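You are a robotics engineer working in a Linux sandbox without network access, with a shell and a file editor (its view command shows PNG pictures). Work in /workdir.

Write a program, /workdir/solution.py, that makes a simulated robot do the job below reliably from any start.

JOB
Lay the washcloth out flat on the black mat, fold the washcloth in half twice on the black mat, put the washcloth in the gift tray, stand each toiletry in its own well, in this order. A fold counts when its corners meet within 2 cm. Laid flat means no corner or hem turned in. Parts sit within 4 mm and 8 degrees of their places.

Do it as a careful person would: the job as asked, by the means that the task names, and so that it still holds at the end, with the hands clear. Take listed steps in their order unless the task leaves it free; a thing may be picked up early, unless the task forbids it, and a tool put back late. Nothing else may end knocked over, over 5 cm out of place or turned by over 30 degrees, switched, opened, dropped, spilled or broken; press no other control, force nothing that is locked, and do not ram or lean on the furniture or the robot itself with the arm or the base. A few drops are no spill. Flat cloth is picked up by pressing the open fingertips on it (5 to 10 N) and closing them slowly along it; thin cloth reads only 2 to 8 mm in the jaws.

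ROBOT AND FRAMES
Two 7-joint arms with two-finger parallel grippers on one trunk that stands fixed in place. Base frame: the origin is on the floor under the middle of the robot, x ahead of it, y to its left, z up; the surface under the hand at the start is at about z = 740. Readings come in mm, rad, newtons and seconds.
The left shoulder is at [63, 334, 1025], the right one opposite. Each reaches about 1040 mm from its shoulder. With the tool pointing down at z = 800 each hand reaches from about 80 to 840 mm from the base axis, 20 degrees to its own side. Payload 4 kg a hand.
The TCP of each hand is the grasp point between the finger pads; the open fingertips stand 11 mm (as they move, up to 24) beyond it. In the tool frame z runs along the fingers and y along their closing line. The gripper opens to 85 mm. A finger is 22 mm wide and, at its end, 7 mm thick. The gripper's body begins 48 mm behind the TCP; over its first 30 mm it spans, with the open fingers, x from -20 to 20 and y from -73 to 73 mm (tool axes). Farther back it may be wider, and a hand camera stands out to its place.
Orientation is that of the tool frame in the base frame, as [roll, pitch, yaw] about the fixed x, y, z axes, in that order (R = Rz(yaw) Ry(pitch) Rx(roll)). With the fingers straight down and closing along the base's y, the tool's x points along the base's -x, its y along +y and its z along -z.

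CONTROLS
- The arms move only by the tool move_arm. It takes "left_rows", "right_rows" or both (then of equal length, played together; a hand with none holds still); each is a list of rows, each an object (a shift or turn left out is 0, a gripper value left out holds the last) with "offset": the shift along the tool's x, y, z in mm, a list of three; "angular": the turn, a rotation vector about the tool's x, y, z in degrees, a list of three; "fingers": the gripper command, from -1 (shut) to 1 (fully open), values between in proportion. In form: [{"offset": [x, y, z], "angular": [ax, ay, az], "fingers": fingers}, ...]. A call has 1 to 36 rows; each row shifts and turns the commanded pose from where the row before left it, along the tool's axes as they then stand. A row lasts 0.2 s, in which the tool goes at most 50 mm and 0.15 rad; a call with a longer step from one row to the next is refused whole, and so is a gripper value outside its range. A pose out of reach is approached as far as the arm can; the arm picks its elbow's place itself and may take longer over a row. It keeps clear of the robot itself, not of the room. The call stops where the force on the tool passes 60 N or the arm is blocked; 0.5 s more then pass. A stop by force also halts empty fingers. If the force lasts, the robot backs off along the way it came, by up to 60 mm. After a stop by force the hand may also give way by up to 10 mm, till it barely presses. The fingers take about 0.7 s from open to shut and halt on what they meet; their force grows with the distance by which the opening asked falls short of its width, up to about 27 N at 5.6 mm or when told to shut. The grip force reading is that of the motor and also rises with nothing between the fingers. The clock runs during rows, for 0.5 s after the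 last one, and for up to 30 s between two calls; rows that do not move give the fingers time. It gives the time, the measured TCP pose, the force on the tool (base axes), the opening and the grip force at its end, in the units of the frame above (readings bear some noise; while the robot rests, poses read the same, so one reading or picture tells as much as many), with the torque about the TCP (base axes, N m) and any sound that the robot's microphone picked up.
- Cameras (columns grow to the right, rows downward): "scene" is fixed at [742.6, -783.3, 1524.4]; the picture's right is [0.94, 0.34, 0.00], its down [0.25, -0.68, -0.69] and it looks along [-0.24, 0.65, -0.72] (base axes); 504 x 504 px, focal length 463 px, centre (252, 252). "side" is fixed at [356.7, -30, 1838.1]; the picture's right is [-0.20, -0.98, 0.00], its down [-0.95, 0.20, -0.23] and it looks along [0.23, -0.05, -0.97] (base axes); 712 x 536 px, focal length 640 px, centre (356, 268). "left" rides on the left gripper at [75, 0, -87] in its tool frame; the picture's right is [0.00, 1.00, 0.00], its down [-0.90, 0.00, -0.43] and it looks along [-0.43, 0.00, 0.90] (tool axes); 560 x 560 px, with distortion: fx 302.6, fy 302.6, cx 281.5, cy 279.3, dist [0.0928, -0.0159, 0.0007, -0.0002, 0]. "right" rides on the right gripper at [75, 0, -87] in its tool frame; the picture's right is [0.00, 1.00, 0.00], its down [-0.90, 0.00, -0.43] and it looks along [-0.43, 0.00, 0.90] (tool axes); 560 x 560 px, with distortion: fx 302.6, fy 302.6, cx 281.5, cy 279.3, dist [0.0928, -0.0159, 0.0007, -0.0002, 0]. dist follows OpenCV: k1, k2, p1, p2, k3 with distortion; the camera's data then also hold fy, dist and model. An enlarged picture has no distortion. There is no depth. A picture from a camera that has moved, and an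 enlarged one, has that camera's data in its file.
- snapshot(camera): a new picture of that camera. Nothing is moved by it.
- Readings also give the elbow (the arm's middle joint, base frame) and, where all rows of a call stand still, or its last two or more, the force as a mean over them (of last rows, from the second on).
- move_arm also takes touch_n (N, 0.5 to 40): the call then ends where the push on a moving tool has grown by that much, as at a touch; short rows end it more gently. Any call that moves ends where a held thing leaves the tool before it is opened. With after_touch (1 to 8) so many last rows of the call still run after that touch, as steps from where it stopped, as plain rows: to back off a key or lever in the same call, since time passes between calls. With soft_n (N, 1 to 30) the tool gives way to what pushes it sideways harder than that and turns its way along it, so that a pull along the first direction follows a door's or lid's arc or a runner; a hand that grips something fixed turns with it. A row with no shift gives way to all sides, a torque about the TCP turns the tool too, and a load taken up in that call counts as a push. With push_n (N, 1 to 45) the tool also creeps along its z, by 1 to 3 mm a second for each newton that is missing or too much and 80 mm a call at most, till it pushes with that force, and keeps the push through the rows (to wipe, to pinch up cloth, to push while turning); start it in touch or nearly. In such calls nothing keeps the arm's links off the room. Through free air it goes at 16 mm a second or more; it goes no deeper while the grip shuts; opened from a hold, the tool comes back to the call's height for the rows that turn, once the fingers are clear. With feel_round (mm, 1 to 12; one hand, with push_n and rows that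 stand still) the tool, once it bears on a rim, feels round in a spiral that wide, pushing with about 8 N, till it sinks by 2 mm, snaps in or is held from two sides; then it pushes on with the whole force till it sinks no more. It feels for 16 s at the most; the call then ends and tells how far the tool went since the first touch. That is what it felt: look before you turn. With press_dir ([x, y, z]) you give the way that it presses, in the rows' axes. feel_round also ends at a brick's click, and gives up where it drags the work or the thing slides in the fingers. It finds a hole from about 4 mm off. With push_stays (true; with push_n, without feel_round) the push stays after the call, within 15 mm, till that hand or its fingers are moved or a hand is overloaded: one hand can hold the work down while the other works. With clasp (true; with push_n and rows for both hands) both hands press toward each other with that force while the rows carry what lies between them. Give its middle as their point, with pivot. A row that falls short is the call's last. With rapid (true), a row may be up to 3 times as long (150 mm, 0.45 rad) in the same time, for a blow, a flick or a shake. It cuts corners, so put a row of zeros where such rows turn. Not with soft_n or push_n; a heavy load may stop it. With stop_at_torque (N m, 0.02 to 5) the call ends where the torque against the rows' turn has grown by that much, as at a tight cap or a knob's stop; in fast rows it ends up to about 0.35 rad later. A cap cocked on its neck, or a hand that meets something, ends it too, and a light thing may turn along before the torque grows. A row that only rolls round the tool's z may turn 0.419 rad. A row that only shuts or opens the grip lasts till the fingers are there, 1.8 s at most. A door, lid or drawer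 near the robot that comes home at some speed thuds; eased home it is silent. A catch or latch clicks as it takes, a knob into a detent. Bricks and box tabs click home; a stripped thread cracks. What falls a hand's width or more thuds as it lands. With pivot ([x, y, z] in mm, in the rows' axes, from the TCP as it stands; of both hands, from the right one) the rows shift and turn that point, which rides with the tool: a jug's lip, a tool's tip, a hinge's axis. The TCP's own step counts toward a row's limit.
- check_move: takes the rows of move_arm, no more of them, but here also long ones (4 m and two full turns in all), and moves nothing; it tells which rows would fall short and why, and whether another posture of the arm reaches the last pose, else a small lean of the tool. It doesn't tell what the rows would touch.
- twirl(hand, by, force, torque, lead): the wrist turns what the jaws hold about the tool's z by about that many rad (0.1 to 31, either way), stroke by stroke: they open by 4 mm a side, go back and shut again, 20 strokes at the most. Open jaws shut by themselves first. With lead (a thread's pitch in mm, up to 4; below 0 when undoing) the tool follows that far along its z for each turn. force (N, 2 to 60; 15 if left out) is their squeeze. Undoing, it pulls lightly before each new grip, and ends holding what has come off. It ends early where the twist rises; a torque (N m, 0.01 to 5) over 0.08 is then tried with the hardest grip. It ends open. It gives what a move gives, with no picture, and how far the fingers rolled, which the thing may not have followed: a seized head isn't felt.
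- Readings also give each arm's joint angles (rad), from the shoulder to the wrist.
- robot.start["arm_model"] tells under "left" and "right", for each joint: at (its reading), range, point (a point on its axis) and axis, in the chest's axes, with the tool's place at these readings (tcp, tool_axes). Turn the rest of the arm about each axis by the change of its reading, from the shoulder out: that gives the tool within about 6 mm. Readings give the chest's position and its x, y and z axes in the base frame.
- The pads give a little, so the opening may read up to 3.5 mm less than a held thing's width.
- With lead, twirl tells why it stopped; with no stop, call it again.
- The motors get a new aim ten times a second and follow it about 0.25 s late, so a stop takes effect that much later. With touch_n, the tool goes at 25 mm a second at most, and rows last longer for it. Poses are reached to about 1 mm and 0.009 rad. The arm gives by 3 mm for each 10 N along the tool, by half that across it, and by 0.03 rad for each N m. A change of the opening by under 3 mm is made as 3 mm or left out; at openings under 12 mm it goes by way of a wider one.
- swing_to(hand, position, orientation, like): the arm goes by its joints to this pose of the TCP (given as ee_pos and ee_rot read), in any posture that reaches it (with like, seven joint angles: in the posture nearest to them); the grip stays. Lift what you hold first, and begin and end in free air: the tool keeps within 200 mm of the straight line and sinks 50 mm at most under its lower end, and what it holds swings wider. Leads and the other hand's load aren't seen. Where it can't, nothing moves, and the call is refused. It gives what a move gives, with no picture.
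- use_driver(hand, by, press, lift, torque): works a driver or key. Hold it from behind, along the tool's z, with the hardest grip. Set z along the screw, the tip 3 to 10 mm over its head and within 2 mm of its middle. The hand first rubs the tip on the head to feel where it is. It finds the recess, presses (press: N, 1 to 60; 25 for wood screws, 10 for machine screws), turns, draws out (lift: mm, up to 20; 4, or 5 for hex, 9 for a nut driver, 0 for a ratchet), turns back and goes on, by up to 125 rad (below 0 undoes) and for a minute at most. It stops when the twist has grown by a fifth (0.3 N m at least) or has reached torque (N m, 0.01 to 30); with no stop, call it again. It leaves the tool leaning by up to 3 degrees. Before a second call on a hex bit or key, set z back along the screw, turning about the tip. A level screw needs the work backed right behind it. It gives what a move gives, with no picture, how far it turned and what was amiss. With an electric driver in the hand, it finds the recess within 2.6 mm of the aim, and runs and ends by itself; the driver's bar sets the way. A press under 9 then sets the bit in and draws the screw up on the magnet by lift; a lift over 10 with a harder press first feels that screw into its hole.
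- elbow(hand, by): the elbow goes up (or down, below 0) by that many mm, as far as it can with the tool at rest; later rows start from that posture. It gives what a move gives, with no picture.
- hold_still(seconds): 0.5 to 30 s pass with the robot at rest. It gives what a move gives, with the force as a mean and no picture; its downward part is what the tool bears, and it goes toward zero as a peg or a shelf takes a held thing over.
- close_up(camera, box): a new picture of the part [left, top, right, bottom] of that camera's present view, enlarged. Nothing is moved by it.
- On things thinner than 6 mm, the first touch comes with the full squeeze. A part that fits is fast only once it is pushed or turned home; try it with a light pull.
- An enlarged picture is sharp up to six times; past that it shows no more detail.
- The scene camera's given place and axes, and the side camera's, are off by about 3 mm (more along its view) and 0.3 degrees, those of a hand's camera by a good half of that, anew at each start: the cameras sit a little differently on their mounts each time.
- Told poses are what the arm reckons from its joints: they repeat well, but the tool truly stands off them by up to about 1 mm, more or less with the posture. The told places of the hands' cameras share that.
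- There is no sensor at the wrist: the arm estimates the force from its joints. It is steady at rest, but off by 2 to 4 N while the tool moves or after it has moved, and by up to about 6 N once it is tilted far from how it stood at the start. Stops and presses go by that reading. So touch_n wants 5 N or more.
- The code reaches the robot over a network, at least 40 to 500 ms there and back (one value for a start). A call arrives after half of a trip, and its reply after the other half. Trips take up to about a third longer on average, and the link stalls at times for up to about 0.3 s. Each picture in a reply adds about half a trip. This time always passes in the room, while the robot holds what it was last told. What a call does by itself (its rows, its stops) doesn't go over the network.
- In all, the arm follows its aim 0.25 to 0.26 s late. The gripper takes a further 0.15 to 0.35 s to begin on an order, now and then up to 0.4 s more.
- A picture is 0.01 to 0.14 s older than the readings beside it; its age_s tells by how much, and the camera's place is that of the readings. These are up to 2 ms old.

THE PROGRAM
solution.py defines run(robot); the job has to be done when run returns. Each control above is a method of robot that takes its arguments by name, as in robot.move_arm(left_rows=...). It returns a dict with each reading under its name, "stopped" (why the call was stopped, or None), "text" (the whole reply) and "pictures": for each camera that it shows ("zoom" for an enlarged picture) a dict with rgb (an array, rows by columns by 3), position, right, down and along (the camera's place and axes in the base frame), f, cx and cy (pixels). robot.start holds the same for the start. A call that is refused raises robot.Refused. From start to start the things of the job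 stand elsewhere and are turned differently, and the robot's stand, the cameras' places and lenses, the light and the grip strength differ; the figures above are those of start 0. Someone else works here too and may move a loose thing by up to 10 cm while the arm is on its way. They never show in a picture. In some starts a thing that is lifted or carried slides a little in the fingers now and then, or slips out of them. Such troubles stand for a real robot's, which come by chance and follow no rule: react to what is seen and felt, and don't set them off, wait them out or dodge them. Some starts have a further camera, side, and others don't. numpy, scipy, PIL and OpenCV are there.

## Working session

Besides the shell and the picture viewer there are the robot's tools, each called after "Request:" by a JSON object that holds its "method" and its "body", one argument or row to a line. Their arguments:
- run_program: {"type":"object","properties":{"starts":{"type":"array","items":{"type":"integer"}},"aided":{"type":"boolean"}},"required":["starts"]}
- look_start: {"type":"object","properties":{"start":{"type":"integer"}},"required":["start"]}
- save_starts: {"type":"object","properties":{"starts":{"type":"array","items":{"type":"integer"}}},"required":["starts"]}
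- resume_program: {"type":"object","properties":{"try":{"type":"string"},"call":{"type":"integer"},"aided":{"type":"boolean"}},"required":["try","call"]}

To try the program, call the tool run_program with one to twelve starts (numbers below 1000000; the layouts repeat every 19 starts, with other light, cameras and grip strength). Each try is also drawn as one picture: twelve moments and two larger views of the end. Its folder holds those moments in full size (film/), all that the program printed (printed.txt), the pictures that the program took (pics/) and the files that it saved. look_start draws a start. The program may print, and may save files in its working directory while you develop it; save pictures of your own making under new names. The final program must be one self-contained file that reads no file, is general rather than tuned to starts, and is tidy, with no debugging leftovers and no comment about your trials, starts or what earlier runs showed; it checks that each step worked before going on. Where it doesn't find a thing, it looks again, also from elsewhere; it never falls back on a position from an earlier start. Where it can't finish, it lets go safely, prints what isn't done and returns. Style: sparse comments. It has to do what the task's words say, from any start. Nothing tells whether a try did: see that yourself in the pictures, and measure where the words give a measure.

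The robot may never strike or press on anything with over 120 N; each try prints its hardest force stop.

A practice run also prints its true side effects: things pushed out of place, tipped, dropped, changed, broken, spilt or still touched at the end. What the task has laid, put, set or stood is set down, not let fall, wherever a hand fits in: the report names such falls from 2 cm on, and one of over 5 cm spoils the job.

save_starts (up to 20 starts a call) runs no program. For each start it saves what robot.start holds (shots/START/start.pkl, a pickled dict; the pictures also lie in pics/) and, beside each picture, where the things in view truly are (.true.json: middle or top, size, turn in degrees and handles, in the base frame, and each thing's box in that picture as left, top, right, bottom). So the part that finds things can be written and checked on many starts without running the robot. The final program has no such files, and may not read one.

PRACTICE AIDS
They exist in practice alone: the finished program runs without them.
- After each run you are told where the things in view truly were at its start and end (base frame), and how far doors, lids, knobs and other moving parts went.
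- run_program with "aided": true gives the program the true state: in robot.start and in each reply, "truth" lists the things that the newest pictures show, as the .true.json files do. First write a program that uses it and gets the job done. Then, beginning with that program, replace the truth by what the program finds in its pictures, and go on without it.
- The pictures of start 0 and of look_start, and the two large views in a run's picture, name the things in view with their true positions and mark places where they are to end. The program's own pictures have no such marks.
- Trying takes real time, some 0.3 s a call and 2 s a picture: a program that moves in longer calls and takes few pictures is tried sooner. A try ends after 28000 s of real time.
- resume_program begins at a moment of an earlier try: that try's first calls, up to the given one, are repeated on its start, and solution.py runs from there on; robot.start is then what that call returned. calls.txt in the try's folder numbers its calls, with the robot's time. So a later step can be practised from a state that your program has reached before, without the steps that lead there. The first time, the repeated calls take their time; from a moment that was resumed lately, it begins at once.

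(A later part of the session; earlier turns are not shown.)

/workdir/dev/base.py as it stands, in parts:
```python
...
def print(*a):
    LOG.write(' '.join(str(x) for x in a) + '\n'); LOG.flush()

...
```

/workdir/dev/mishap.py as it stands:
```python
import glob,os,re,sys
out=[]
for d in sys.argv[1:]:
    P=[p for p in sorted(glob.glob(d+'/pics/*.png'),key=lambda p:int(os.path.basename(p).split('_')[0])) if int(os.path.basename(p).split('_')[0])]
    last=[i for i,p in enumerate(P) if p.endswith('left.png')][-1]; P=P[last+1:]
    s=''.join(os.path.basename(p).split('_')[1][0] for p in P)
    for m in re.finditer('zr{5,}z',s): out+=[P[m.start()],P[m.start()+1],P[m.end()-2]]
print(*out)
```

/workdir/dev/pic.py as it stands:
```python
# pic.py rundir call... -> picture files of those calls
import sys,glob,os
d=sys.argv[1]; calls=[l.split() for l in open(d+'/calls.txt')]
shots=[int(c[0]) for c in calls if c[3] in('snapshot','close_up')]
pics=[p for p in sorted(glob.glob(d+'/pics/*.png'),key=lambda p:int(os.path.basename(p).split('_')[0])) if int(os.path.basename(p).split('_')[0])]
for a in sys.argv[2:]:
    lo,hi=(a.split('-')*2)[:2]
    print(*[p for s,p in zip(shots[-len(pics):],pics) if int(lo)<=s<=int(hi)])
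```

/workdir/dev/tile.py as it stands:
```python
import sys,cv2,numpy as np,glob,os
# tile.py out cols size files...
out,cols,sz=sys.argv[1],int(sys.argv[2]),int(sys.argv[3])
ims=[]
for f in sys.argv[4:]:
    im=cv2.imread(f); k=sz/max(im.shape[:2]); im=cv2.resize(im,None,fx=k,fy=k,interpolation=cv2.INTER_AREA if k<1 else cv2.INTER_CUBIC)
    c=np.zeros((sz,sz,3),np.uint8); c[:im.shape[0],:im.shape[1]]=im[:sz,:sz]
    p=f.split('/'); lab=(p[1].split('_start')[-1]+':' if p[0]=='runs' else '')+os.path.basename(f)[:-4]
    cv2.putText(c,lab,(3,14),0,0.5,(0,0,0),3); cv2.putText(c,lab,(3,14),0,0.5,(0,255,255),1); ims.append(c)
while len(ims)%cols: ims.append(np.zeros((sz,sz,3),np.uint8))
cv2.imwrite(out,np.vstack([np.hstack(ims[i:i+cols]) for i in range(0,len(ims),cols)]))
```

Request:
{"method": "run_program", "body": {
  "starts": [312,313,314,315,316,317,318,319,320,322,323,326]
}}

```text
start 312: the program ran to its end; ended at 1040 s after 519 calls; force stops 0; side effects: none; picture: runs/040_start312/film.png
truly, at the start (base frame, mm): washcloth middle [484.0, 289.0, 764.0], its own corners [[480.0, 367.0, 747.0], [429.0, 282.0, 745.0], [505.0, 152.0, 745.0], [536.0, 363.0, 747.0]], 32% lying open; black mat top [451.0, 230.0, 742.0], turned -90.0 degrees; gift tray top [386.0, -90.0, 746.0], turned -90.0 degrees; toner bottle middle [467.0, -268.0, 785.0], turned 56.0 degrees; cream jar middle [404.0, -242.0, 760.0], turned -92.0 degrees; soap carton middle [532.0, -282.0, 765.0], turned -87.0 degrees; serum bottle middle [326.0, -232.0, 778.0], turned 111.0 degrees; balm stick middle [258.0, -150.0, 771.0], turned -139.0 degrees; gold grid middle [546.0, -405.0, 744.0], turned -87.0 degrees; leaflet middle [781.0, -19.0, 873.0], turned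 -81.0 degrees; purple colour pan middle [396.0, -420.0, 744.0], turned -103.0 degrees; gift tray middle [426.0, -90.0, 758.0], turned -90.0 degrees; pink colour pan middle [316.0, -420.0, 744.0], turned -96.0 degrees; cream colour pan middle [436.0, -485.0, 744.0], turned -81.0 degrees; blue colour pan middle [376.0, -485.0, 744.0], turned -103.0 degrees; brown colour pan middle [316.0, -485.0, 744.0], turned -93.0 degrees
truly, at the end (base frame, mm): washcloth middle [389.0, -78.0, 759.0], its own corners [[322.0, -24.0, 767.0], [325.0, -20.0, 749.0], [316.0, -13.0, 757.0], [316.0, -15.0, 763.0]], 26% lying open; black mat top [451.0, 230.0, 742.0], turned -90.0 degrees; gift tray top [388.0, -83.0, 746.0], turned -91.0 degrees; toner bottle middle [520.0, -4.0, 803.0], turned 11.0 degrees; cream jar middle [521.0, -54.0, 778.0], turned -122.0 degrees; soap carton middle [520.0, -98.0, 783.0], turned -90.0 degrees; serum bottle middle [520.0, -135.0, 796.0], turned 111.0 degrees; balm stick middle [520.0, -169.0, 789.0], turned 132.0 degrees; gift tray middle [428.0, -84.0, 758.0], turned -91.0 degrees; leaflet middle [781.0, -19.0, 873.0], turned -81.0 degrees; gold grid middle [546.0, -405.0, 744.0], turned -87.0 degrees
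truly, parts that move: palette lid turns from 0 (shut) to 112 (open) degrees: 112 at the start, 112 to 112 on the way, 112 at the end

start 313: the program ran to its end; ended at 451 s after 256 calls; force stops 0; side effects: none; picture: runs/040_start313/film.png
truly, at the start (base frame, mm): washcloth middle [415.0, 148.0, 765.0], its own corners [[424.0, 221.0, 747.0], [366.0, 146.0, 745.0], [422.0, 9.0, 745.0], [471.0, 216.0, 746.0]], 30% lying open; black mat top [401.0, 130.0, 742.0], turned -90.0 degrees; gift tray top [336.0, -190.0, 746.0], turned -90.0 degrees; toner bottle middle [516.0, -361.0, 785.0], turned 14.0 degrees; cream jar middle [597.0, -346.0, 760.0], turned 91.0 degrees; soap carton middle [428.0, -331.0, 765.0], turned 112.0 degrees; serum bottle middle [291.0, -330.0, 778.0], turned 180.0 degrees; balm stick middle [205.0, -227.0, 771.0], turned -97.0 degrees; gold grid middle [496.0, -505.0, 744.0], turned -87.0 degrees; purple colour pan middle [346.0, -520.0, 744.0], turned -103.0 degrees; cream colour pan middle [386.0, -585.0, 744.0], turned -81.0 degrees; gift tray middle [376.0, -190.0, 758.0], turned -90.0 degrees; blue colour pan middle [326.0, -585.0, 744.0], turned -103.0 degrees; pink colour pan middle [266.0, -520.0, 744.0], turned -96.0 degrees; leaflet middle [739.0, -102.0, 873.0], turned -88.0 degrees; palette lid middle [531.0, -720.0, 839.0], turned to 112.0 degrees (shut 0.0, open 112.0)
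truly, at the end (base frame, mm): washcloth middle [339.0, -188.0, 759.0], its own corners [[264.0, -127.0, 753.0], [270.0, -121.0, 760.0], [267.0, -134.0, 765.0], [275.0, -128.0, 749.0]], 26% lying open; black mat top [401.0, 130.0, 742.0], turned -90.0 degrees; gift tray top [333.0, -182.0, 746.0], turned -90.0 degrees; toner bottle middle [465.0, -103.0, 803.0], turned 13.0 degrees; cream jar middle [466.0, -152.0, 778.0], turned -127.0 degrees; soap carton middle [465.0, -197.0, 783.0], turned 90.0 degrees; serum bottle middle [465.0, -235.0, 796.0], turned 179.0 degrees; balm stick middle [465.0, -268.0, 789.0], turned 153.0 degrees; gift tray middle [373.0, -183.0, 758.0], turned -90.0 degrees; leaflet middle [739.0, -102.0, 873.0], turned -88.0 degrees
truly, parts that move: palette lid turns from 0 (shut) to 112 (open) degrees: 112 at the start, 112 to 112 on the way, 112 at the end

start 314: the program ran to its end; ended at 373 s after 239 calls; force stops 0; side effects: none; picture: runs/040_start314/film.png
truly, at the start (base frame, mm): washcloth middle [477.0, 183.0, 764.0], its own corners [[496.0, 253.0, 747.0], [422.0, 189.0, 745.0], [458.0, 44.0, 745.0], [544.0, 243.0, 745.0]], 32% lying open; black mat top [451.0, 180.0, 742.0], turned -90.0 degrees; gift tray top [386.0, -140.0, 746.0], turned -90.0 degrees; toner bottle middle [619.0, -208.0, 785.0], turned -123.0 degrees; cream jar middle [518.0, -318.0, 760.0], turned -49.0 degrees; soap carton middle [367.0, -320.0, 765.0], turned -112.0 degrees; serum bottle middle [439.0, -338.0, 778.0], turned 18.0 degrees; balm stick middle [410.0, -405.0, 771.0], turned 147.0 degrees; gold grid middle [546.0, -455.0, 744.0], turned -87.0 degrees; gift tray middle [426.0, -140.0, 758.0],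 turned -90.0 degrees; purple colour pan middle [396.0, -470.0, 744.0], turned -103.0 degrees; cream colour pan middle [436.0, -535.0, 744.0], turned -81.0 degrees; palette lid middle [581.0, -670.0, 839.0], turned to 112.0 degrees (shut 0.0, open 112.0); blue colour pan middle [376.0, -535.0, 744.0], turned -103.0 degrees; leaflet middle [769.0, 58.0, 873.0], turned -102.0 degrees; pink colour pan middle [316.0, -470.0, 744.0], turned -96.0 degrees
truly, at the end (base frame, mm): washcloth middle [385.0, -139.0, 759.0], its own corners [[311.0, -76.0, 753.0], [311.0, -77.0, 759.0], [315.0, -89.0, 766.0], [319.0, -78.0, 749.0]], 26% lying open; black mat top [451.0, 180.0, 742.0], turned -90.0 degrees; gift tray top [386.0, -140.0, 746.0], turned -90.0 degrees; toner bottle middle [517.0, -61.0, 803.0], turned -77.0 degrees; cream jar middle [517.0, -109.0, 778.0], turned -19.0 degrees; soap carton middle [518.0, -154.0, 783.0], turned -90.0 degrees; serum bottle middle [518.0, -192.0, 796.0], turned -12.0 degrees; balm stick middle [518.0, -225.0, 789.0], turned 148.0 degrees; gift tray middle [426.0, -140.0, 758.0], turned -90.0 degrees; leaflet middle [769.0, 58.0, 873.0], turned -102.0 degrees; gold grid middle [546.0, -455.0, 744.0], turned -87.0 degrees
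truly, parts that move: palette lid turns from 0 (shut) to 112 (open) degrees: 112 at the start, 112 to 112 on the way, 112 at the end

start 315: the program ran to its end; ended at 1034 s after 607 calls; force stops 0; side effects: none; picture: runs/040_start315/film.png
truly, at the start (base frame, mm): washcloth middle [546.0, 161.0, 765.0], its own corners [[563.0, 232.0, 748.0], [495.0, 165.0, 745.0], [532.0, 24.0, 745.0], [614.0, 220.0, 746.0]], 31% lying open; black mat top [551.0, 180.0, 742.0], turned -90.0 degrees; gift tray top [486.0, -140.0, 746.0], turned -90.0 degrees; toner bottle middle [668.0, -350.0, 785.0], turned -41.0 degrees; cream jar middle [537.0, -410.0, 760.0], turned 15.0 degrees; soap carton middle [795.0, -312.0, 765.0], turned -154.0 degrees; serum bottle middle [507.0, -302.0, 778.0], turned -76.0 degrees; balm stick middle [579.0, -328.0, 771.0], turned -25.0 degrees; gift tray middle [526.0, -140.0, 758.0], turned -90.0 degrees; purple colour pan middle [496.0, -470.0, 744.0], turned -103.0 degrees; pink colour pan middle [416.0, -470.0, 744.0], turned -96.0 degrees; gold grid middle [646.0, -455.0, 744.0], turned -87.0 degrees; blue colour pan middle [476.0, -535.0, 744.0], turned -103.0 degrees; brown colour pan middle [416.0, -535.0, 744.0], turned -93.0 degrees; cream colour pan middle [536.0, -535.0, 744.0], turned -81.0 degrees
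truly, at the end (base frame, mm): washcloth middle [487.0, -138.0, 759.0], its own corners [[420.0, -73.0, 749.0], [420.0, -80.0, 766.0], [425.0, -68.0, 762.0], [421.0, -73.0, 755.0]], 25% lying open; black mat top [551.0, 180.0, 742.0], turned -90.0 degrees; gift tray top [486.0, -139.0, 746.0], turned -90.0 degrees; toner bottle middle [618.0, -60.0, 803.0], turned -41.0 degrees; cream jar middle [617.0, -109.0, 778.0], turned -2.0 degrees; soap carton middle [618.0, -154.0, 783.0], turned -90.0 degrees; serum bottle middle [617.0, -191.0, 796.0], turned -76.0 degrees; balm stick middle [617.0, -225.0, 789.0], turned 82.0 degrees; gift tray middle [526.0, -139.0, 758.0], turned -90.0 degrees; leaflet middle [861.0, -3.0, 873.0], turned -98.0 degrees; gold grid middle [646.0, -455.0, 744.0], turned -87.0 degrees
truly, parts that move: palette lid turns from 0 (shut) to 112 (open) degrees: 112 at the start, 112 to 112 on the way, 112 at the end

start 316: the program ran to its end; ended at 451 s after 279 calls; force stops 0; side effects: none; picture: runs/040_start316/film.png
truly, at the start (base frame, mm): washcloth middle [496.0, 230.0, 766.0], its own corners [[491.0, 296.0, 749.0], [452.0, 204.0, 745.0], [568.0, 100.0, 745.0], [510.0, 296.0, 745.0]], 30% lying open; black mat top [501.0, 230.0, 742.0], turned -90.0 degrees; gift tray top [436.0, -90.0, 746.0], turned -90.0 degrees; toner bottle middle [654.0, -234.0, 785.0], turned -76.0 degrees; cream jar middle [341.0, -345.0, 760.0], turned 162.0 degrees; soap carton middle [365.0, -278.0, 765.0], turned 175.0 degrees; serum bottle middle [483.0, -346.0, 778.0], turned -171.0 degrees; balm stick middle [703.0, -278.0, 771.0], turned -173.0 degrees; purple colour pan middle [446.0, -420.0, 744.0],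 turned -103.0 degrees; gold grid middle [596.0, -405.0, 744.0], turned -87.0 degrees; gift tray middle [476.0, -90.0, 758.0], turned -90.0 degrees; pink colour pan middle [366.0, -420.0, 744.0], turned -96.0 degrees; cream colour pan middle [486.0, -485.0, 744.0], turned -81.0 degrees; blue colour pan middle [426.0, -485.0, 744.0], turned -103.0 degrees; brown colour pan middle [366.0, -485.0, 744.0], turned -93.0 degrees; palette lid middle [631.0, -620.0, 839.0], turned to 112.0 degrees (shut 0.0, open 112.0)
truly, at the end (base frame, mm): washcloth middle [437.0, -89.0, 759.0], its own corners [[369.0, -26.0, 749.0], [373.0, -30.0, 767.0], [370.0, -21.0, 759.0], [371.0, -21.0, 754.0]], 25% lying open; black mat top [501.0, 230.0, 742.0], turned -90.0 degrees; gift tray top [436.0, -90.0, 746.0], turned -90.0 degrees; toner bottle middle [567.0, -11.0, 803.0], turned -76.0 degrees; cream jar middle [567.0, -60.0, 778.0], turned 161.0 degrees; soap carton middle [567.0, -104.0, 783.0], turned -90.0 degrees; serum bottle middle [567.0, -141.0, 796.0], turned -171.0 degrees; balm stick middle [567.0, -175.0, 789.0], turned -128.0 degrees; gift tray middle [476.0, -90.0, 758.0], turned -90.0 degrees; leaflet middle [810.0, 90.0, 873.0], turned -103.0 degrees; gold grid middle [596.0, -405.0, 744.0], turned -87.0 degrees
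truly, parts that move: palette lid turns from 0 (shut) to 112 (open) degrees: 112 at the start, 112 to 112 on the way, 112 at the end

start 317: the program ran to its end; ended at 1376 s after 696 calls; force stops 1, the hardest at 60 N; side effects: none; picture: runs/040_start317/film.png
truly, at the start (base frame, mm): washcloth middle [527.0, 84.0, 765.0], its own corners [[548.0, 150.0, 749.0], [473.0, 90.0, 745.0], [506.0, -52.0, 745.0], [588.0, 137.0, 745.0]], 30% lying open; black mat top [551.0, 80.0, 742.0], turned -90.0 degrees; gift tray top [486.0, -240.0, 746.0], turned -90.0 degrees; toner bottle middle [720.0, -391.0, 785.0], turned 165.0 degrees; cream jar middle [406.0, -381.0, 760.0], turned 0.0 degrees; soap carton middle [536.0, -396.0, 765.0], turned 154.0 degrees; serum bottle middle [395.0, -460.0, 778.0], turned 139.0 degrees; balm stick middle [667.0, -398.0, 771.0], turned -68.0 degrees; gift tray middle [526.0, -240.0, 758.0], turned -90.0 degrees; pink colour pan middle [416.0, -570.0, 744.0], turned -96.0 degrees; purple colour pan middle [496.0, -570.0, 744.0], turned -103.0 degrees; brown colour pan middle [416.0, -635.0, 744.0], turned -93.0 degrees; blue colour pan middle [476.0, -635.0, 744.0], turned -103.0 degrees
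truly, at the end (base frame, mm): washcloth middle [485.0, -232.0, 760.0], its own corners [[412.0, -177.0, 771.0], [416.0, -162.0, 764.0], [414.0, -176.0, 756.0], [413.0, -180.0, 751.0]], 26% lying open; black mat top [551.0, 80.0, 742.0], turned -90.0 degrees; gift tray top [486.0, -240.0, 746.0], turned -90.0 degrees; toner bottle middle [618.0, -160.0, 803.0], turned -135.0 degrees; cream jar middle [618.0, -209.0, 778.0], turned 0.0 degrees; soap carton middle [618.0, -254.0, 783.0], turned 90.0 degrees; serum bottle middle [618.0, -292.0, 796.0], turned 139.0 degrees; balm stick middle [618.0, -326.0, 789.0], turned -68.0 degrees; gift tray middle [526.0, -240.0, 758.0], turned -90.0 degrees; leaflet middle [884.0, -21.0, 873.0], turned -92.0 degrees; gold grid middle [646.0, -555.0, 744.0], turned -87.0 degrees
truly, parts that move: palette lid turns from 0 (shut) to 112 (open) degrees: 112 at the start, 112 to 112 on the way, 112 at the end

start 318: the program ran to its end; ended at 621 s after 379 calls; force stops 0; side effects: none; picture: runs/040_start318/film.png
truly, at the start (base frame, mm): washcloth middle [628.0, 76.0, 766.0], its own corners [[604.0, 143.0, 747.0], [590.0, 44.0, 745.0], [702.0, -38.0, 745.0], [647.0, 160.0, 745.0]], 29% lying open; black mat top [651.0, 30.0, 742.0], turned -90.0 degrees; gift tray top [586.0, -290.0, 746.0], turned -90.0 degrees; toner bottle middle [814.0, -437.0, 785.0], turned 176.0 degrees; cream jar middle [531.0, -436.0, 760.0], turned 12.0 degrees; soap carton middle [607.0, -533.0, 765.0], turned 80.0 degrees; serum bottle middle [682.0, -447.0, 778.0], turned -49.0 degrees; balm stick middle [530.0, -523.0, 771.0], turned 48.0 degrees; pink colour pan middle [516.0, -620.0, 744.0], turned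 -96.0 degrees; purple colour pan middle [596.0, -620.0, 744.0], turned -103.0 degrees; gift tray middle [626.0, -290.0, 758.0], turned -90.0 degrees; brown colour pan middle [516.0, -685.0, 744.0], turned -93.0 degrees; blue colour pan middle [576.0, -685.0, 744.0], turned -103.0 degrees; cream colour pan middle [636.0, -685.0, 744.0], turned -81.0 degrees; gold grid middle [746.0, -605.0, 744.0], turned -87.0 degrees
truly, at the end (base frame, mm): washcloth middle [587.0, -291.0, 759.0], its own corners [[520.0, -231.0, 754.0], [518.0, -219.0, 760.0], [516.0, -229.0, 765.0], [518.0, -237.0, 749.0]], 26% lying open; black mat top [651.0, 30.0, 742.0], turned -90.0 degrees; gift tray top [586.0, -290.0, 746.0], turned -90.0 degrees; toner bottle middle [718.0, -210.0, 803.0], turned -123.0 degrees; cream jar middle [718.0, -260.0, 778.0], turned 11.0 degrees; soap carton middle [717.0, -305.0, 783.0], turned 90.0 degrees; serum bottle middle [718.0, -341.0, 796.0], turned -48.0 degrees; balm stick middle [717.0, -375.0, 789.0], turned 48.0 degrees; gift tray middle [626.0, -290.0, 758.0], turned -90.0 degrees; leaflet middle [971.0, -202.0, 873.0], turned -88.0 degrees; gold grid middle [746.0, -605.0, 744.0], turned -87.0 degrees
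truly, parts that move: palette lid turns from 0 (shut) to 112 (open) degrees: 112 at the start, 112 to 112 on the way, 112 at the end

start 319: the program ran to its end; ended at 505 s after 303 calls; force stops 0; side effects: none; picture: runs/040_start319/film.png
truly, at the start (base frame, mm): washcloth middle [514.0, 306.0, 764.0], its own corners [[512.0, 382.0, 748.0], [460.0, 298.0, 745.0], [538.0, 168.0, 745.0], [569.0, 381.0, 747.0]], 32% lying open; black mat top [501.0, 280.0, 742.0], turned -90.0 degrees; gift tray top [436.0, -40.0, 746.0], turned -90.0 degrees; toner bottle middle [561.0, -238.0, 785.0], turned -69.0 degrees; cream jar middle [398.0, -201.0, 760.0], turned -83.0 degrees; soap carton middle [474.0, -202.0, 765.0], turned 62.0 degrees; serum bottle middle [790.0, -124.0, 778.0], turned 140.0 degrees; balm stick middle [367.0, -278.0, 771.0], turned -120.0 degrees; gift tray middle [476.0, -40.0, 758.0], turned -90.0 degrees; gold grid middle [596.0, -355.0, 744.0], turned -87.0 degrees; purple colour pan middle [446.0, -370.0, 744.0], turned -103.0 degrees; pink colour pan middle [366.0, -370.0, 744.0], turned -96.0 degrees; cream colour pan middle [486.0, -435.0, 744.0], turned -81.0 degrees; leaflet middle [837.0, 132.0, 873.0], turned -90.0 degrees; blue colour pan middle [426.0, -435.0, 744.0], turned -103.0 degrees; brown colour pan middle [366.0, -435.0, 744.0], turned -93.0 degrees
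truly, at the end (base frame, mm): washcloth middle [438.0, -38.0, 759.0], its own corners [[375.0, 37.0, 762.0], [373.0, 21.0, 767.0], [370.0, 20.0, 750.0], [366.0, 26.0, 757.0]], 26% lying open; black mat top [501.0, 280.0, 742.0], turned -90.0 degrees; gift tray top [436.0, -40.0, 746.0], turned -90.0 degrees; toner bottle middle [568.0, 40.0, 803.0], turned -69.0 degrees; cream jar middle [567.0, -9.0, 778.0], turned -127.0 degrees; soap carton middle [567.0, -54.0, 783.0], turned 91.0 degrees; serum bottle middle [567.0, -92.0, 796.0], turned -174.0 degrees; balm stick middle [568.0, -125.0, 789.0], turned -120.0 degrees; gift tray middle [476.0, -40.0, 758.0], turned -90.0 degrees; leaflet middle [837.0, 132.0, 873.0], turned -90.0 degrees; gold grid middle [596.0, -355.0, 744.0], turned -87.0 degrees
truly, parts that move: palette lid turns from 0 (shut) to 112 (open) degrees: 112 at the start, 112 to 112 on the way, 112 at the end

start 320: the program ran to its end; ended at 380 s after 219 calls; force stops 0; side effects: none; picture: runs/040_start320/film.png
truly, at the start (base frame, mm): washcloth middle [538.0, 110.0, 765.0], its own corners [[527.0, 176.0, 747.0], [492.0, 84.0, 745.0], [613.0, -20.0, 745.0], [547.0, 189.0, 745.0]], 32% lying open; black mat top [551.0, 130.0, 742.0], turned -90.0 degrees; gift tray top [486.0, -190.0, 746.0], turned -90.0 degrees; toner bottle middle [771.0, -260.0, 785.0], turned -130.0 degrees; cream jar middle [495.0, -401.0, 760.0], turned 81.0 degrees; soap carton middle [386.0, -418.0, 765.0], turned 99.0 degrees; serum bottle middle [394.0, -328.0, 778.0], turned -29.0 degrees; balm stick middle [495.0, -324.0, 771.0], turned -157.0 degrees; pink colour pan middle [416.0, -520.0, 744.0], turned -96.0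 degrees; gift tray middle [526.0, -190.0, 758.0], turned -90.0 degrees; purple colour pan middle [496.0, -520.0, 744.0], turned -103.0 degrees; brown colour pan middle [416.0, -585.0, 744.0], turned -93.0 degrees; blue colour pan middle [476.0, -585.0, 744.0], turned -103.0 degrees; cream colour pan middle [536.0, -585.0, 744.0], turned -81.0 degrees; gold grid middle [646.0, -505.0, 744.0], turned -87.0 degrees
truly, at the end (base frame, mm): washcloth middle [486.0, -184.0, 759.0], its own corners [[414.0, -120.0, 754.0], [418.0, -115.0, 761.0], [417.0, -129.0, 766.0], [420.0, -124.0, 749.0]], 26% lying open; black mat top [551.0, 130.0, 742.0], turned -90.0 degrees; gift tray top [486.0, -190.0, 746.0], turned -90.0 degrees; toner bottle middle [617.0, -110.0, 803.0], turned -85.0 degrees; cream jar middle [617.0, -159.0, 778.0], turned 82.0 degrees; soap carton middle [618.0, -204.0, 783.0], turned 90.0 degrees; serum bottle middle [618.0, -242.0, 796.0], turned -29.0 degrees; balm stick middle [617.0, -275.0, 789.0], turned -156.0 degrees; gift tray middle [526.0, -190.0, 758.0], turned -90.0 degrees; leaflet middle [858.0, 12.0, 873.0], turned -100.0 degrees; gold grid middle [646.0, -505.0, 744.0], turned -87.0 degrees
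truly, parts that move: palette lid turns from 0 (shut) to 112 (open) degrees: 112 at the start, 112 to 112 on the way, 112 at the end

start 322: the program ran to its end; ended at 471 s after 250 calls; force stops 0; side effects: none; picture: runs/040_start322/film.png
truly, at the start (base frame, mm): washcloth middle [534.0, 263.0, 765.0], its own corners [[516.0, 331.0, 749.0], [484.0, 236.0, 745.0], [597.0, 136.0, 745.0], [567.0, 349.0, 747.0]], 32% lying open; black mat top [551.0, 230.0, 742.0], turned -90.0 degrees; gift tray top [486.0, -90.0, 746.0], turned -90.0 degrees; toner bottle middle [786.0, -234.0, 785.0], turned -65.0 degrees; cream jar middle [815.0, -311.0, 760.0], turned -129.0 degrees; soap carton middle [636.0, -281.0, 765.0], turned 126.0 degrees; serum bottle middle [537.0, -354.0, 778.0], turned 2.0 degrees; balm stick middle [394.0, -300.0, 771.0], turned -176.0 degrees; purple colour pan middle [496.0, -420.0, 744.0], turned -103.0 degrees; gold grid middle [646.0, -405.0, 744.0], turned -87.0 degrees; pink colour pan middle [416.0, -420.0, 744.0], turned -96.0 degrees; cream colour pan middle [536.0, -485.0, 744.0], turned -81.0 degrees; blue colour pan middle [476.0, -485.0, 744.0], turned -103.0 degrees; brown colour pan middle [416.0, -485.0, 744.0], turned -93.0 degrees; gift tray middle [526.0, -90.0, 758.0], turned -90.0 degrees; palette lid middle [681.0, -620.0, 839.0], turned to 112.0 degrees (shut 0.0, open 112.0)
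truly, at the end (base frame, mm): washcloth middle [486.0, -91.0, 759.0], its own corners [[416.0, -32.0, 749.0], [415.0, -35.0, 766.0], [419.0, -21.0, 760.0], [416.0, -32.0, 755.0]], 26% lying open; black mat top [551.0, 230.0, 742.0], turned -90.0 degrees; gift tray top [483.0, -89.0, 746.0], turned -90.0 degrees; toner bottle middle [614.0, -9.0, 803.0], turned -20.0 degrees; cream jar middle [615.0, -58.0, 778.0], turned -68.0 degrees; soap carton middle [614.0, -103.0, 783.0], turned 90.0 degrees; serum bottle middle [615.0, -140.0, 796.0], turned 2.0 degrees; balm stick middle [615.0, -174.0, 789.0], turned -176.0 degrees; gift tray middle [523.0, -89.0, 758.0], turned -90.0 degrees; leaflet middle [886.0, 173.0, 873.0], turned -82.0 degrees; gold grid middle [646.0, -405.0, 744.0], turned -87.0 degrees
truly, parts that move: palette lid turns from 0 (shut) to 112 (open) degrees: 112 at the start, 112 to 112 on the way, 112 at the end

start 323: the program ran to its end; ended at 384 s after 221 calls; force stops 0; side effects: none; picture: runs/040_start323/film.png
truly, at the start (base frame, mm): washcloth middle [533.0, 50.0, 768.0], its own corners [[538.0, 115.0, 749.0], [492.0, 31.0, 745.0], [572.0, -81.0, 745.0], [579.0, 119.0, 745.0]], 29% lying open; black mat top [551.0, 80.0, 742.0], turned -90.0 degrees; gift tray top [486.0, -240.0, 746.0], turned -90.0 degrees; toner bottle middle [476.0, -466.0, 785.0], turned 88.0 degrees; cream jar middle [679.0, -408.0, 760.0], turned 4.0 degrees; soap carton middle [773.0, -455.0, 765.0], turned -64.0 degrees; serum bottle middle [480.0, -380.0, 778.0], turned -102.0 degrees; balm stick middle [389.0, -376.0, 771.0], turned -16.0 degrees; purple colour pan middle [496.0, -570.0, 744.0], turned -103.0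 degrees; pink colour pan middle [416.0, -570.0, 744.0], turned -96.0 degrees; blue colour pan middle [476.0, -635.0, 744.0], turned -103.0 degrees; brown colour pan middle [416.0, -635.0, 744.0], turned -93.0 degrees; cream colour pan middle [536.0, -635.0, 744.0], turned -81.0 degrees; gold grid middle [646.0, -555.0, 744.0], turned -87.0 degrees; gift tray middle [526.0, -240.0, 758.0], turned -90.0 degrees; palette lid middle [681.0, -770.0, 839.0], turned to 112.0 degrees (shut 0.0, open 112.0)
truly, at the end (base frame, mm): washcloth middle [485.0, -241.0, 759.0], its own corners [[408.0, -183.0, 753.0], [412.0, -178.0, 760.0], [411.0, -192.0, 766.0], [417.0, -183.0, 749.0]], 27% lying open; black mat top [551.0, 80.0, 742.0], turned -90.0 degrees; gift tray top [486.0, -240.0, 746.0], turned -90.0 degrees; toner bottle middle [618.0, -160.0, 803.0], turned 87.0 degrees; cream jar middle [618.0, -209.0, 778.0], turned 3.0 degrees; soap carton middle [618.0, -255.0, 783.0], turned 90.0 degrees; serum bottle middle [618.0, -292.0, 796.0], turned -102.0 degrees; balm stick middle [617.0, -325.0, 789.0], turned -17.0 degrees; gift tray middle [526.0, -240.0, 758.0], turned -90.0 degrees; leaflet middle [898.0, -168.0, 873.0], turned -88.0 degrees; gold grid middle [646.0, -555.0, 744.0], turned -87.0 degrees
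truly, parts that move: palette lid turns from 0 (shut) to 112 (open) degrees: 112 at the start, 112 to 112 on the way, 112 at the end

start 326: the program ran to its end; ended at 1333 s after 645 calls; force stops 0; side effects: none; picture: runs/040_start326/film.png
truly, at the start (base frame, mm): washcloth middle [501.0, 239.0, 765.0], its own corners [[497.0, 315.0, 748.0], [459.0, 228.0, 746.0], [568.0, 123.0, 745.0], [553.0, 322.0, 746.0]], 28% lying open; black mat top [451.0, 230.0, 742.0], turned -90.0 degrees; gift tray top [386.0, -90.0, 746.0], turned -90.0 degrees; toner bottle middle [650.0, -179.0, 785.0], turned -135.0 degrees; cream jar middle [343.0, -292.0, 760.0], turned -41.0 degrees; soap carton middle [671.0, -268.0, 765.0], turned -175.0 degrees; serum bottle middle [533.0, -269.0, 778.0], turned -79.0 degrees; balm stick middle [411.0, -309.0, 771.0], turned 94.0 degrees; gift tray middle [426.0, -90.0, 758.0], turned -90.0 degrees; gold grid middle [546.0, -405.0, 744.0], turned -87.0 degrees; purple colour pan middle [396.0, -420.0, 744.0], turned -103.0 degrees; pink colour pan middle [316.0, -420.0, 744.0], turned -96.0 degrees; cream colour pan middle [436.0, -485.0, 744.0], turned -81.0 degrees; blue colour pan middle [376.0, -485.0, 744.0], turned -103.0 degrees; leaflet middle [775.0, 94.0, 873.0], turned -98.0 degrees; brown colour pan middle [316.0, -485.0, 744.0], turned -93.0 degrees
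truly, at the end (base frame, mm): washcloth middle [385.0, -94.0, 759.0], its own corners [[309.0, -43.0, 765.0], [316.0, -38.0, 749.0], [312.0, -46.0, 754.0], [307.0, -33.0, 752.0]], 26% lying open; black mat top [451.0, 230.0, 742.0], turned -90.0 degrees; gift tray top [386.0, -90.0, 746.0], turned -90.0 degrees; toner bottle middle [518.0, -10.0, 803.0], turned -84.0 degrees; cream jar middle [517.0, -60.0, 778.0], turned -130.0 degrees; soap carton middle [517.0, -104.0, 783.0], turned 90.0 degrees; serum bottle middle [518.0, -142.0, 796.0], turned -79.0 degrees; balm stick middle [517.0, -175.0, 789.0], turned 94.0 degrees; gift tray middle [426.0, -90.0, 758.0], turned -90.0 degrees; leaflet middle [775.0, 94.0, 873.0], turned -98.0 degrees; gold grid middle [546.0, -405.0, 744.0], turned -87.0 degrees
truly, parts that move: palette lid turns from 0 (shut) to 112 (open) degrees: 112 at the start, 112 to 112 on the way, 112 at the end
```

```bash
cd /workdir && python3 - <<'E'
import numpy as np
from scipy.spatial.distance import pdist
D={312:[[322.0, -24.0, 767.0], [325.0, -20.0, 749.0], [316.0, -13.0, 757.0], [316.0, -15.0, 763.0]],
313:[[264.0, -127.0, 753.0], [270.0, -121.0, 760.0], [267.0, -134.0, 765.0], [275.0, -128.0, 749.0]],
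314:[[311.0, -76.0, 753.0], [311.0, -77.0, 759.0], [315.0, -89.0, 766.0], [319.0, -78.0, 749.0]],
315:[[420.0, -73.0, 749.0], [420.0, -80.0, 766.0], [425.0, -68.0, 762.0], [421.0, -73.0, 755.0]],
316:[[369.0, -26.0, 749.0], [373.0, -30.0, 767.0], [370.0, -21.0, 759.0], [371.0, -21.0, 754.0]],
317:[[412.0, -177.0, 771.0], [416.0, -162.0, 764.0], [414.0, -176.0, 756.0], [413.0, -180.0, 751.0]],
318:[[520.0, -231.0, 754.0], [518.0, -219.0, 760.0], [516.0, -229.0, 765.0], [518.0, -237.0, 749.0]],
319:[[375.0, 37.0, 762.0], [373.0, 21.0, 767.0], [370.0, 20.0, 750.0], [366.0, 26.0, 757.0]],
320:[[414.0, -120.0, 754.0], [418.0, -115.0, 761.0], [417.0, -129.0, 766.0], [420.0, -124.0, 749.0]],
322:[[416.0, -32.0, 749.0], [415.0, -35.0, 766.0], [419.0, -21.0, 760.0], [416.0, -32.0, 755.0]],
323:[[408.0, -183.0, 753.0], [412.0, -178.0, 760.0], [411.0, -192.0, 766.0], [417.0, -183.0, 749.0]],
326:[[309.0, -43.0, 765.0], [316.0, -38.0, 749.0], [312.0, -46.0, 754.0], [307.0, -33.0, 752.0]]}
I={312:(428,-84,-1,[520,-4,521,-54,520,-98,520,-135,520,-169]),313:(373,-183,0,[465,-103,466,-152,465,-197,465,-235,465,-268]),314:(426,-140,0,[517,-61,517,-109,518,-154,518,-192,518,-225]),
315:(526,-139,0,[618,-60,617,-109,618,-154,617,-191,617,-225]),316:(476,-90,0,[567,-11,567,-60,567,-104,567,-141,567,-175]),317:(526,-240,0,[618,-160,618,-209,618,-254,618,-292,618,-326]),
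318:(626,-290,0,[718,-210,718,-260,717,-305,718,-341,717,-375]),319:(476,-40,0,[568,40,567,-9,567,-54,567,-92,568,-125]),320:(526,-190,0,[617,-110,617,-159,618,-204,618,-242,617,-275]),
322:(523,-89,0,[614,-9,615,-58,614,-103,615,-140,615,-174]),323:(526,-240,0,[618,-160,618,-209,618,-255,618,-292,617,-325]),326:(426,-90,0,[518,-10,517,-60,517,-104,518,-142,517,-175])}
W=np.array([91.7+1j*y for y in (79.9,30.9,-14.2,-51.3,-85.3)])
for k,c in D.items():
    c=np.array(c); x,y,a,p=I[k]; p=np.array(p[::2])+1j*np.array(p[1::2])
    print(k, round(pdist(c[:,:2]).max(),1), round(pdist(c).max(),1), 'items', np.abs(p-(x+1j*y+W*np.exp(1j*np.radians(a)))).max().round(1))
E
for d in runs/040_*; do echo "== $d: printed $(wc -c < $d/printed.txt) ; mishaps: $(python3 dev/mishap.py $d | sed 's#runs/[^ ]*/##g')"; cat $d/printed.txt; done; python3 dev/t_chk9.py dev/w runs/040_*; grep -v -E " s (move_arm|snapshot|close_up)$" runs/040_start317/calls.txt
```

```text
312 12.5 18.7 items 2.6
313 13.3 18.9 items 1.3
314 13.6 20.6 items 1.1
315 13.0 18.4 items 1.1
316 9.5 18.9 items 1.1
317 18.2 22.4 items 0.8
318 18.0 21.1 items 1.1
319 17.7 21.4 items 1.0
320 14.0 18.0 items 0.8
322 14.6 17.3 items 0.7
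323 14.0 20.1 items 0.9
326 13.9 18.2 items 1.1
== runs/040_start312: printed 0 ; mishaps: 
== runs/040_start313: printed 0 ; mishaps: 184_zoom.png 193_right.png 202_right.png
== runs/040_start314: printed 0 ; mishaps: 
== runs/040_start315: printed 0 ; mishaps: 392_zoom.png 401_right.png 409_right.png 516_zoom.png 520_right.png 529_right.png 535_zoom.png 538_right.png 572_right.png 578_zoom.png 581_right.png 593_right.png
== runs/040_start316: printed 0 ; mishaps: 232_zoom.png 241_right.png 249_right.png
== runs/040_start317: printed 0 ; mishaps: 
== runs/040_start318: printed 0 ; mishaps: 
== runs/040_start319: printed 0 ; mishaps: 
== runs/040_start320: printed 0 ; mishaps: 
== runs/040_start322: printed 0 ; mishaps: 
== runs/040_start323: printed 0 ; mishaps: 
== runs/040_start326: printed 0 ; mishaps: 
runs/040_start312 461_left.png mat 9.5 tray vis 10.5 all 10.5 jut -2.8 lag 0.7 [144. 148.] [144. 143.] 
runs/040_start313 145_left.png mat 12.8 tray vis 14.6 all 14.6 jut -6.5 lag 2.9 [146. 150.] [142. 144.] 
runs/040_start314 159_left.png mat 14.6 tray vis 12.4 all 12.4 jut -10.5 lag 0.9 [143. 147.] [140. 140.] 
runs/040_start315 135_left.png mat 15.5 tray vis 21.8 all 21.8 jut -11.8 lag 4.1 [147. 149.] [142. 148.] REDO
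runs/040_start315 355_left.png mat 12.9 tray vis 13.6 all 13.6 jut -4.9 lag 4.4 [143. 147.] [142. 143.] 
runs/040_start316 173_left.png mat 9.2 tray vis 9.9 all 9.9 jut -3.2 lag 1.0 [141. 144.] [139. 141.] 
runs/040_start317 157_left.png mat 14.4 tray vis 19.8 all 19.8 jut -11.6 lag 10.0 [143. 148.] [147. 144.] REDO
runs/040_start317 462_left.png mat 13.4 tray vis 20.2 all 20.2 jut -8.3 lag 3.9 [145. 149.] [142. 150.] REDO
runs/040_start317 648_left.png mat 16.6 tray vis 17.1 all 17.1 jut 1.6 lag 4.0 [142. 151.] [142. 150.] 
runs/040_start318 312_left.png mat 14.7 tray vis 10.6 all 14.2 jut 4.1 lag 3.0 [145. 148.] [141. 145.] 
runs/040_start319 231_left.png mat 16.7 tray vis 16.2 all 16.2 jut -1.3 lag 0.2 [144. 151.] [142. 149.] 
runs/040_start320 140_left.png mat 11.1 tray vis 13.1 all 13.1 jut -3.3 lag 2.7 [143. 149.] [140. 144.] 
runs/040_start322 175_left.png mat 16.8 tray vis 15.2 all 15.2 jut -3.1 lag 3.3 [144. 149.] [141. 146.] 
runs/040_start323 142_left.png mat 12.6 tray vis 14.1 all 14.1 jut -8.4 lag 3.9 [144. 148.] [140. 142.] 
runs/040_start326 596_left.png mat 11.8 tray vis 9.2 all 9.2 jut -2.6 lag 5.6 [143. 145.] [145. 143.] 
2 9.7 s swing_to
```

View /workdir/runs/040_start317/film.png

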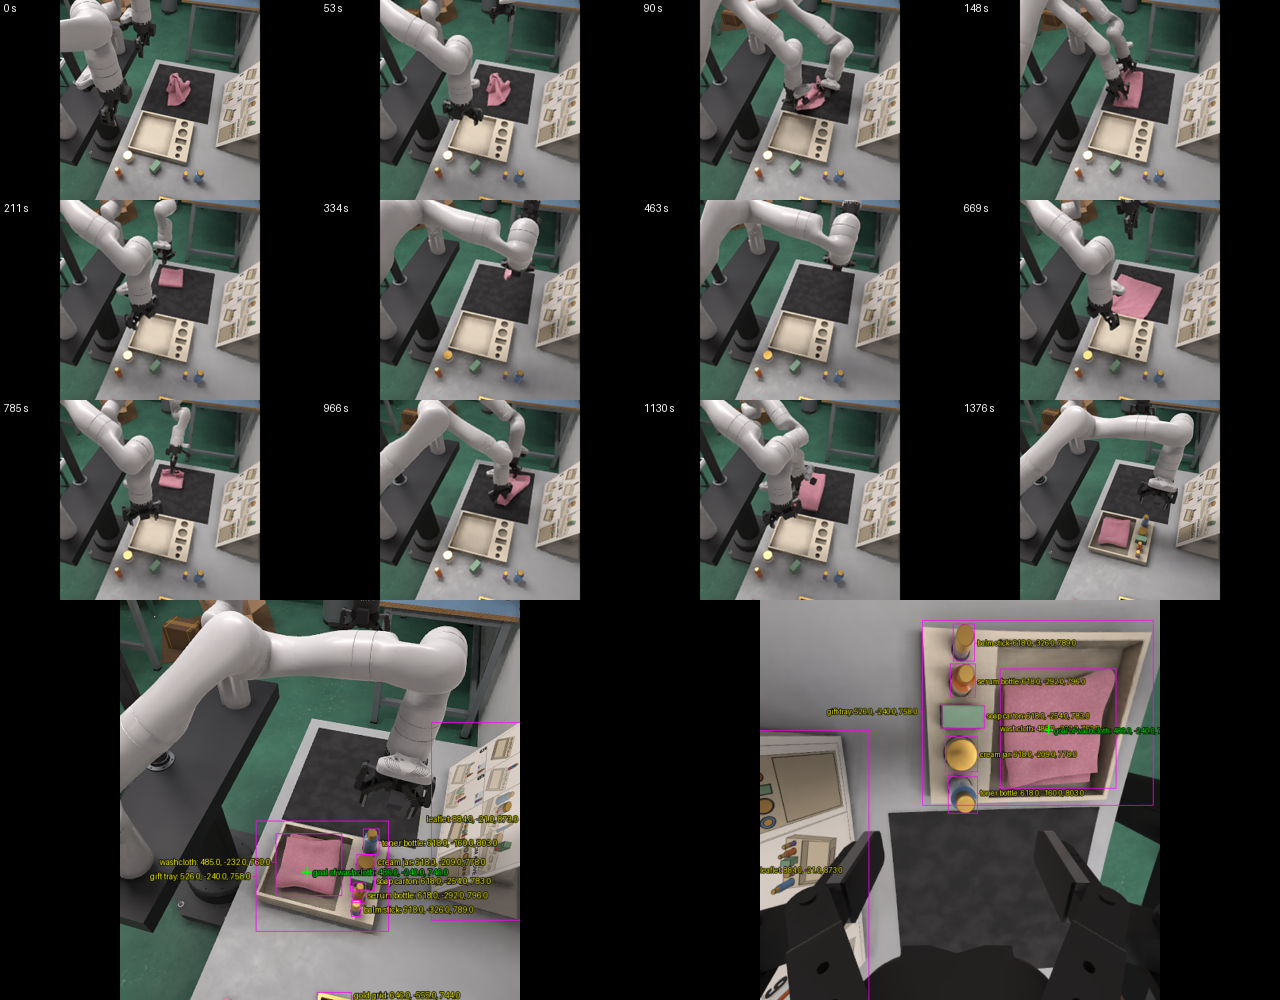

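View /workdir/runs/040_start326/film.png

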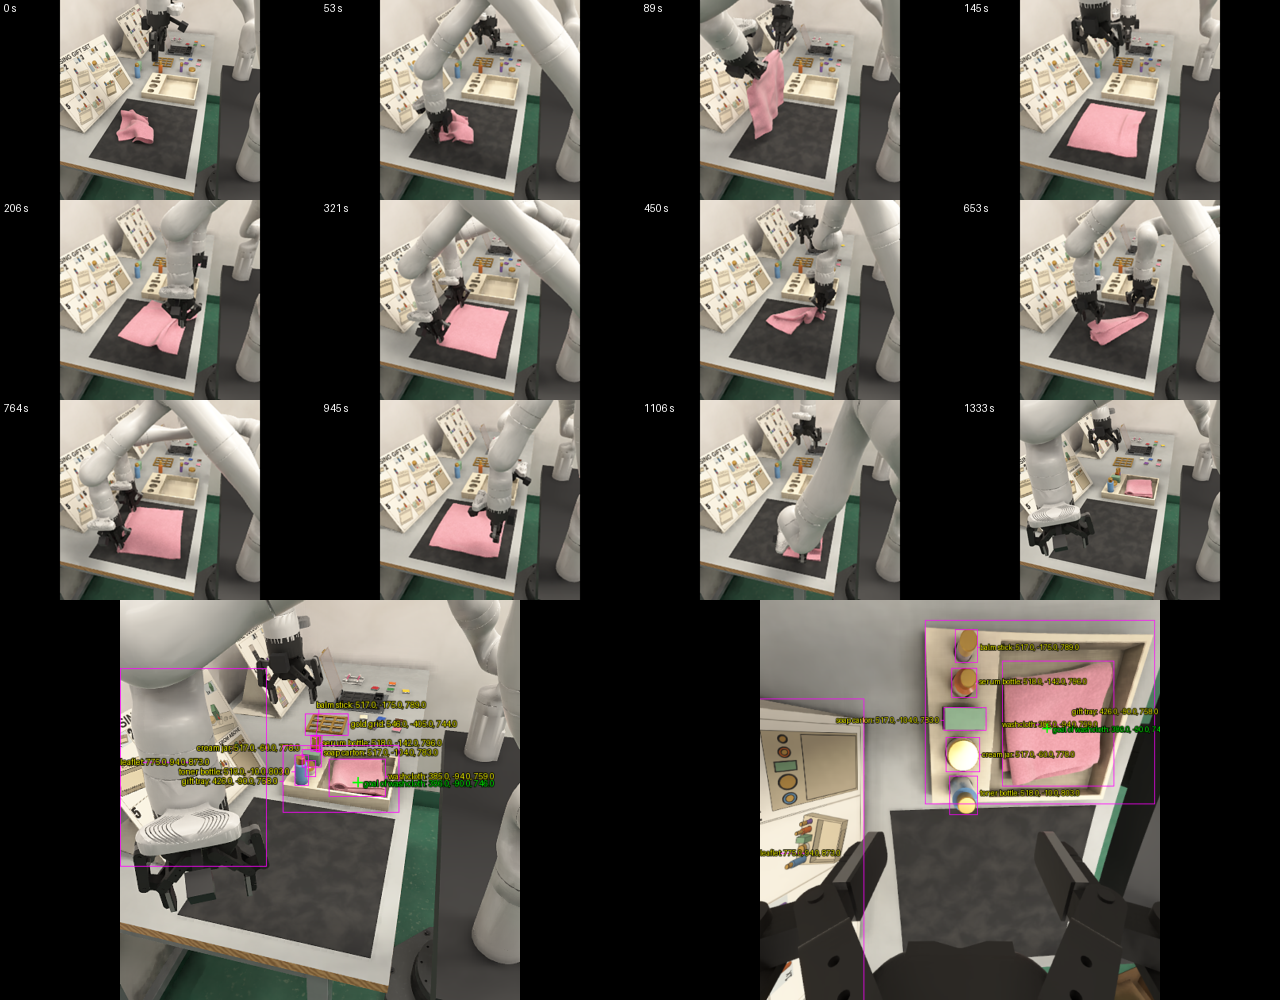

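```bash
cd /workdir && python3 dev/tile.py dev/v.png 8 190 $(python3 dev/pic.py runs/040_start317 150-345); awk '$1>=150 && $1<=345 {printf "%s:%.1f%s ", $1, $2-p, ($4=="move_arm"?"":"P")} {p=$2} $1%20==0 && $1>=150 && $1<=345 {printf "[t=%d]\n",$2}' runs/040_start317/calls.txt; python3 dev/tile.py dev/v2.png 2 600 runs/040_start317/film/05* runs/040_start317/film/06*
```

```text
150:2.4 151:1.0 152:4.3 153:0.2P 154:1.6 155:0.2P 156:3.7 157:0.3P 158:0.5P 159:2.1 160:2.4 [t=319]
161:1.6 162:3.9 163:1.2 164:5.3 165:2.8 166:1.7 167:4.7 168:1.5 169:2.8 170:1.2 171:2.1 172:0.3P 173:2.4 174:0.2P 175:3.2 176:0.3P 177:0.5P 178:1.3 179:2.4 180:1.6 [t=360]
181:3.4 182:1.1 183:4.5 184:2.9 185:1.8 186:4.7 187:1.3 188:2.9 189:1.4 190:2.0 191:0.3P 192:2.7 193:0.3P 194:1.1 195:3.3 196:1.6 197:1.7 198:1.3 199:1.5 200:2.4 [t=402]
201:2.3 202:0.3P 203:3.1 204:0.3P 205:1.9 206:3.3 207:1.6 208:3.4 209:1.2 210:4.8 211:1.9 212:5.6 213:1.7 214:2.6 215:1.0 216:2.7 217:0.3P 218:1.6 219:0.2P 220:4.7 [t=447]
221:0.3P 222:0.4P 223:1.3 224:2.4 225:1.6 226:3.4 227:1.2 228:5.0 229:3.0 230:1.8 231:4.6 232:2.4 233:2.7 234:1.2 235:2.3 236:0.3P 237:1.5 238:0.3P 239:4.1 240:0.3P [t=487]
241:0.3P 242:1.4 243:2.3 244:1.6 245:3.4 246:2.0 247:5.8 248:3.3 249:1.7 250:4.6 251:1.6 252:2.8 253:1.4 254:2.3 255:0.3P 256:1.6 257:0.2P 258:4.1 259:1.0 260:1.3 [t=530]
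261:2.9 262:0.3P 263:1.6 264:0.3P 265:3.1 266:3.3 267:0.3P 268:1.3 269:2.4 270:1.6 271:3.3 272:1.2 273:2.9 274:3.5 275:0.3P 276:2.3 277:0.3P 278:3.1 279:4.9 280:2.3 [t=571]
281:5.6 282:1.7 283:3.1 284:1.0 285:3.6 286:0.3P 287:1.5 288:0.3P 289:3.7 290:0.3P 291:0.4P 292:1.6 293:2.6 294:1.6 295:4.0 296:1.2 297:4.3 298:3.0 299:1.7 300:4.6 [t=617]
301:1.3 302:2.8 303:1.2 304:4.1 305:0.3P 306:1.6 307:0.3P 308:3.6 309:0.3P 310:0.4P 311:2.0 312:2.5 313:1.5 314:3.4 315:1.2 316:4.7 317:3.7 318:1.8 319:4.6 320:1.6 [t=660]
321:3.0 322:1.2 323:4.2 324:0.3P 325:1.8 326:0.3P 327:2.9 328:0.2P 329:0.5P 330:1.5 331:2.3 332:1.6 333:3.9 334:1.1 335:4.6 336:2.9 337:1.6 338:4.6 339:1.6 340:2.9 [t=703]
341:1.3 342:4.1 343:0.3P 344:4.0 345:1.4 
```

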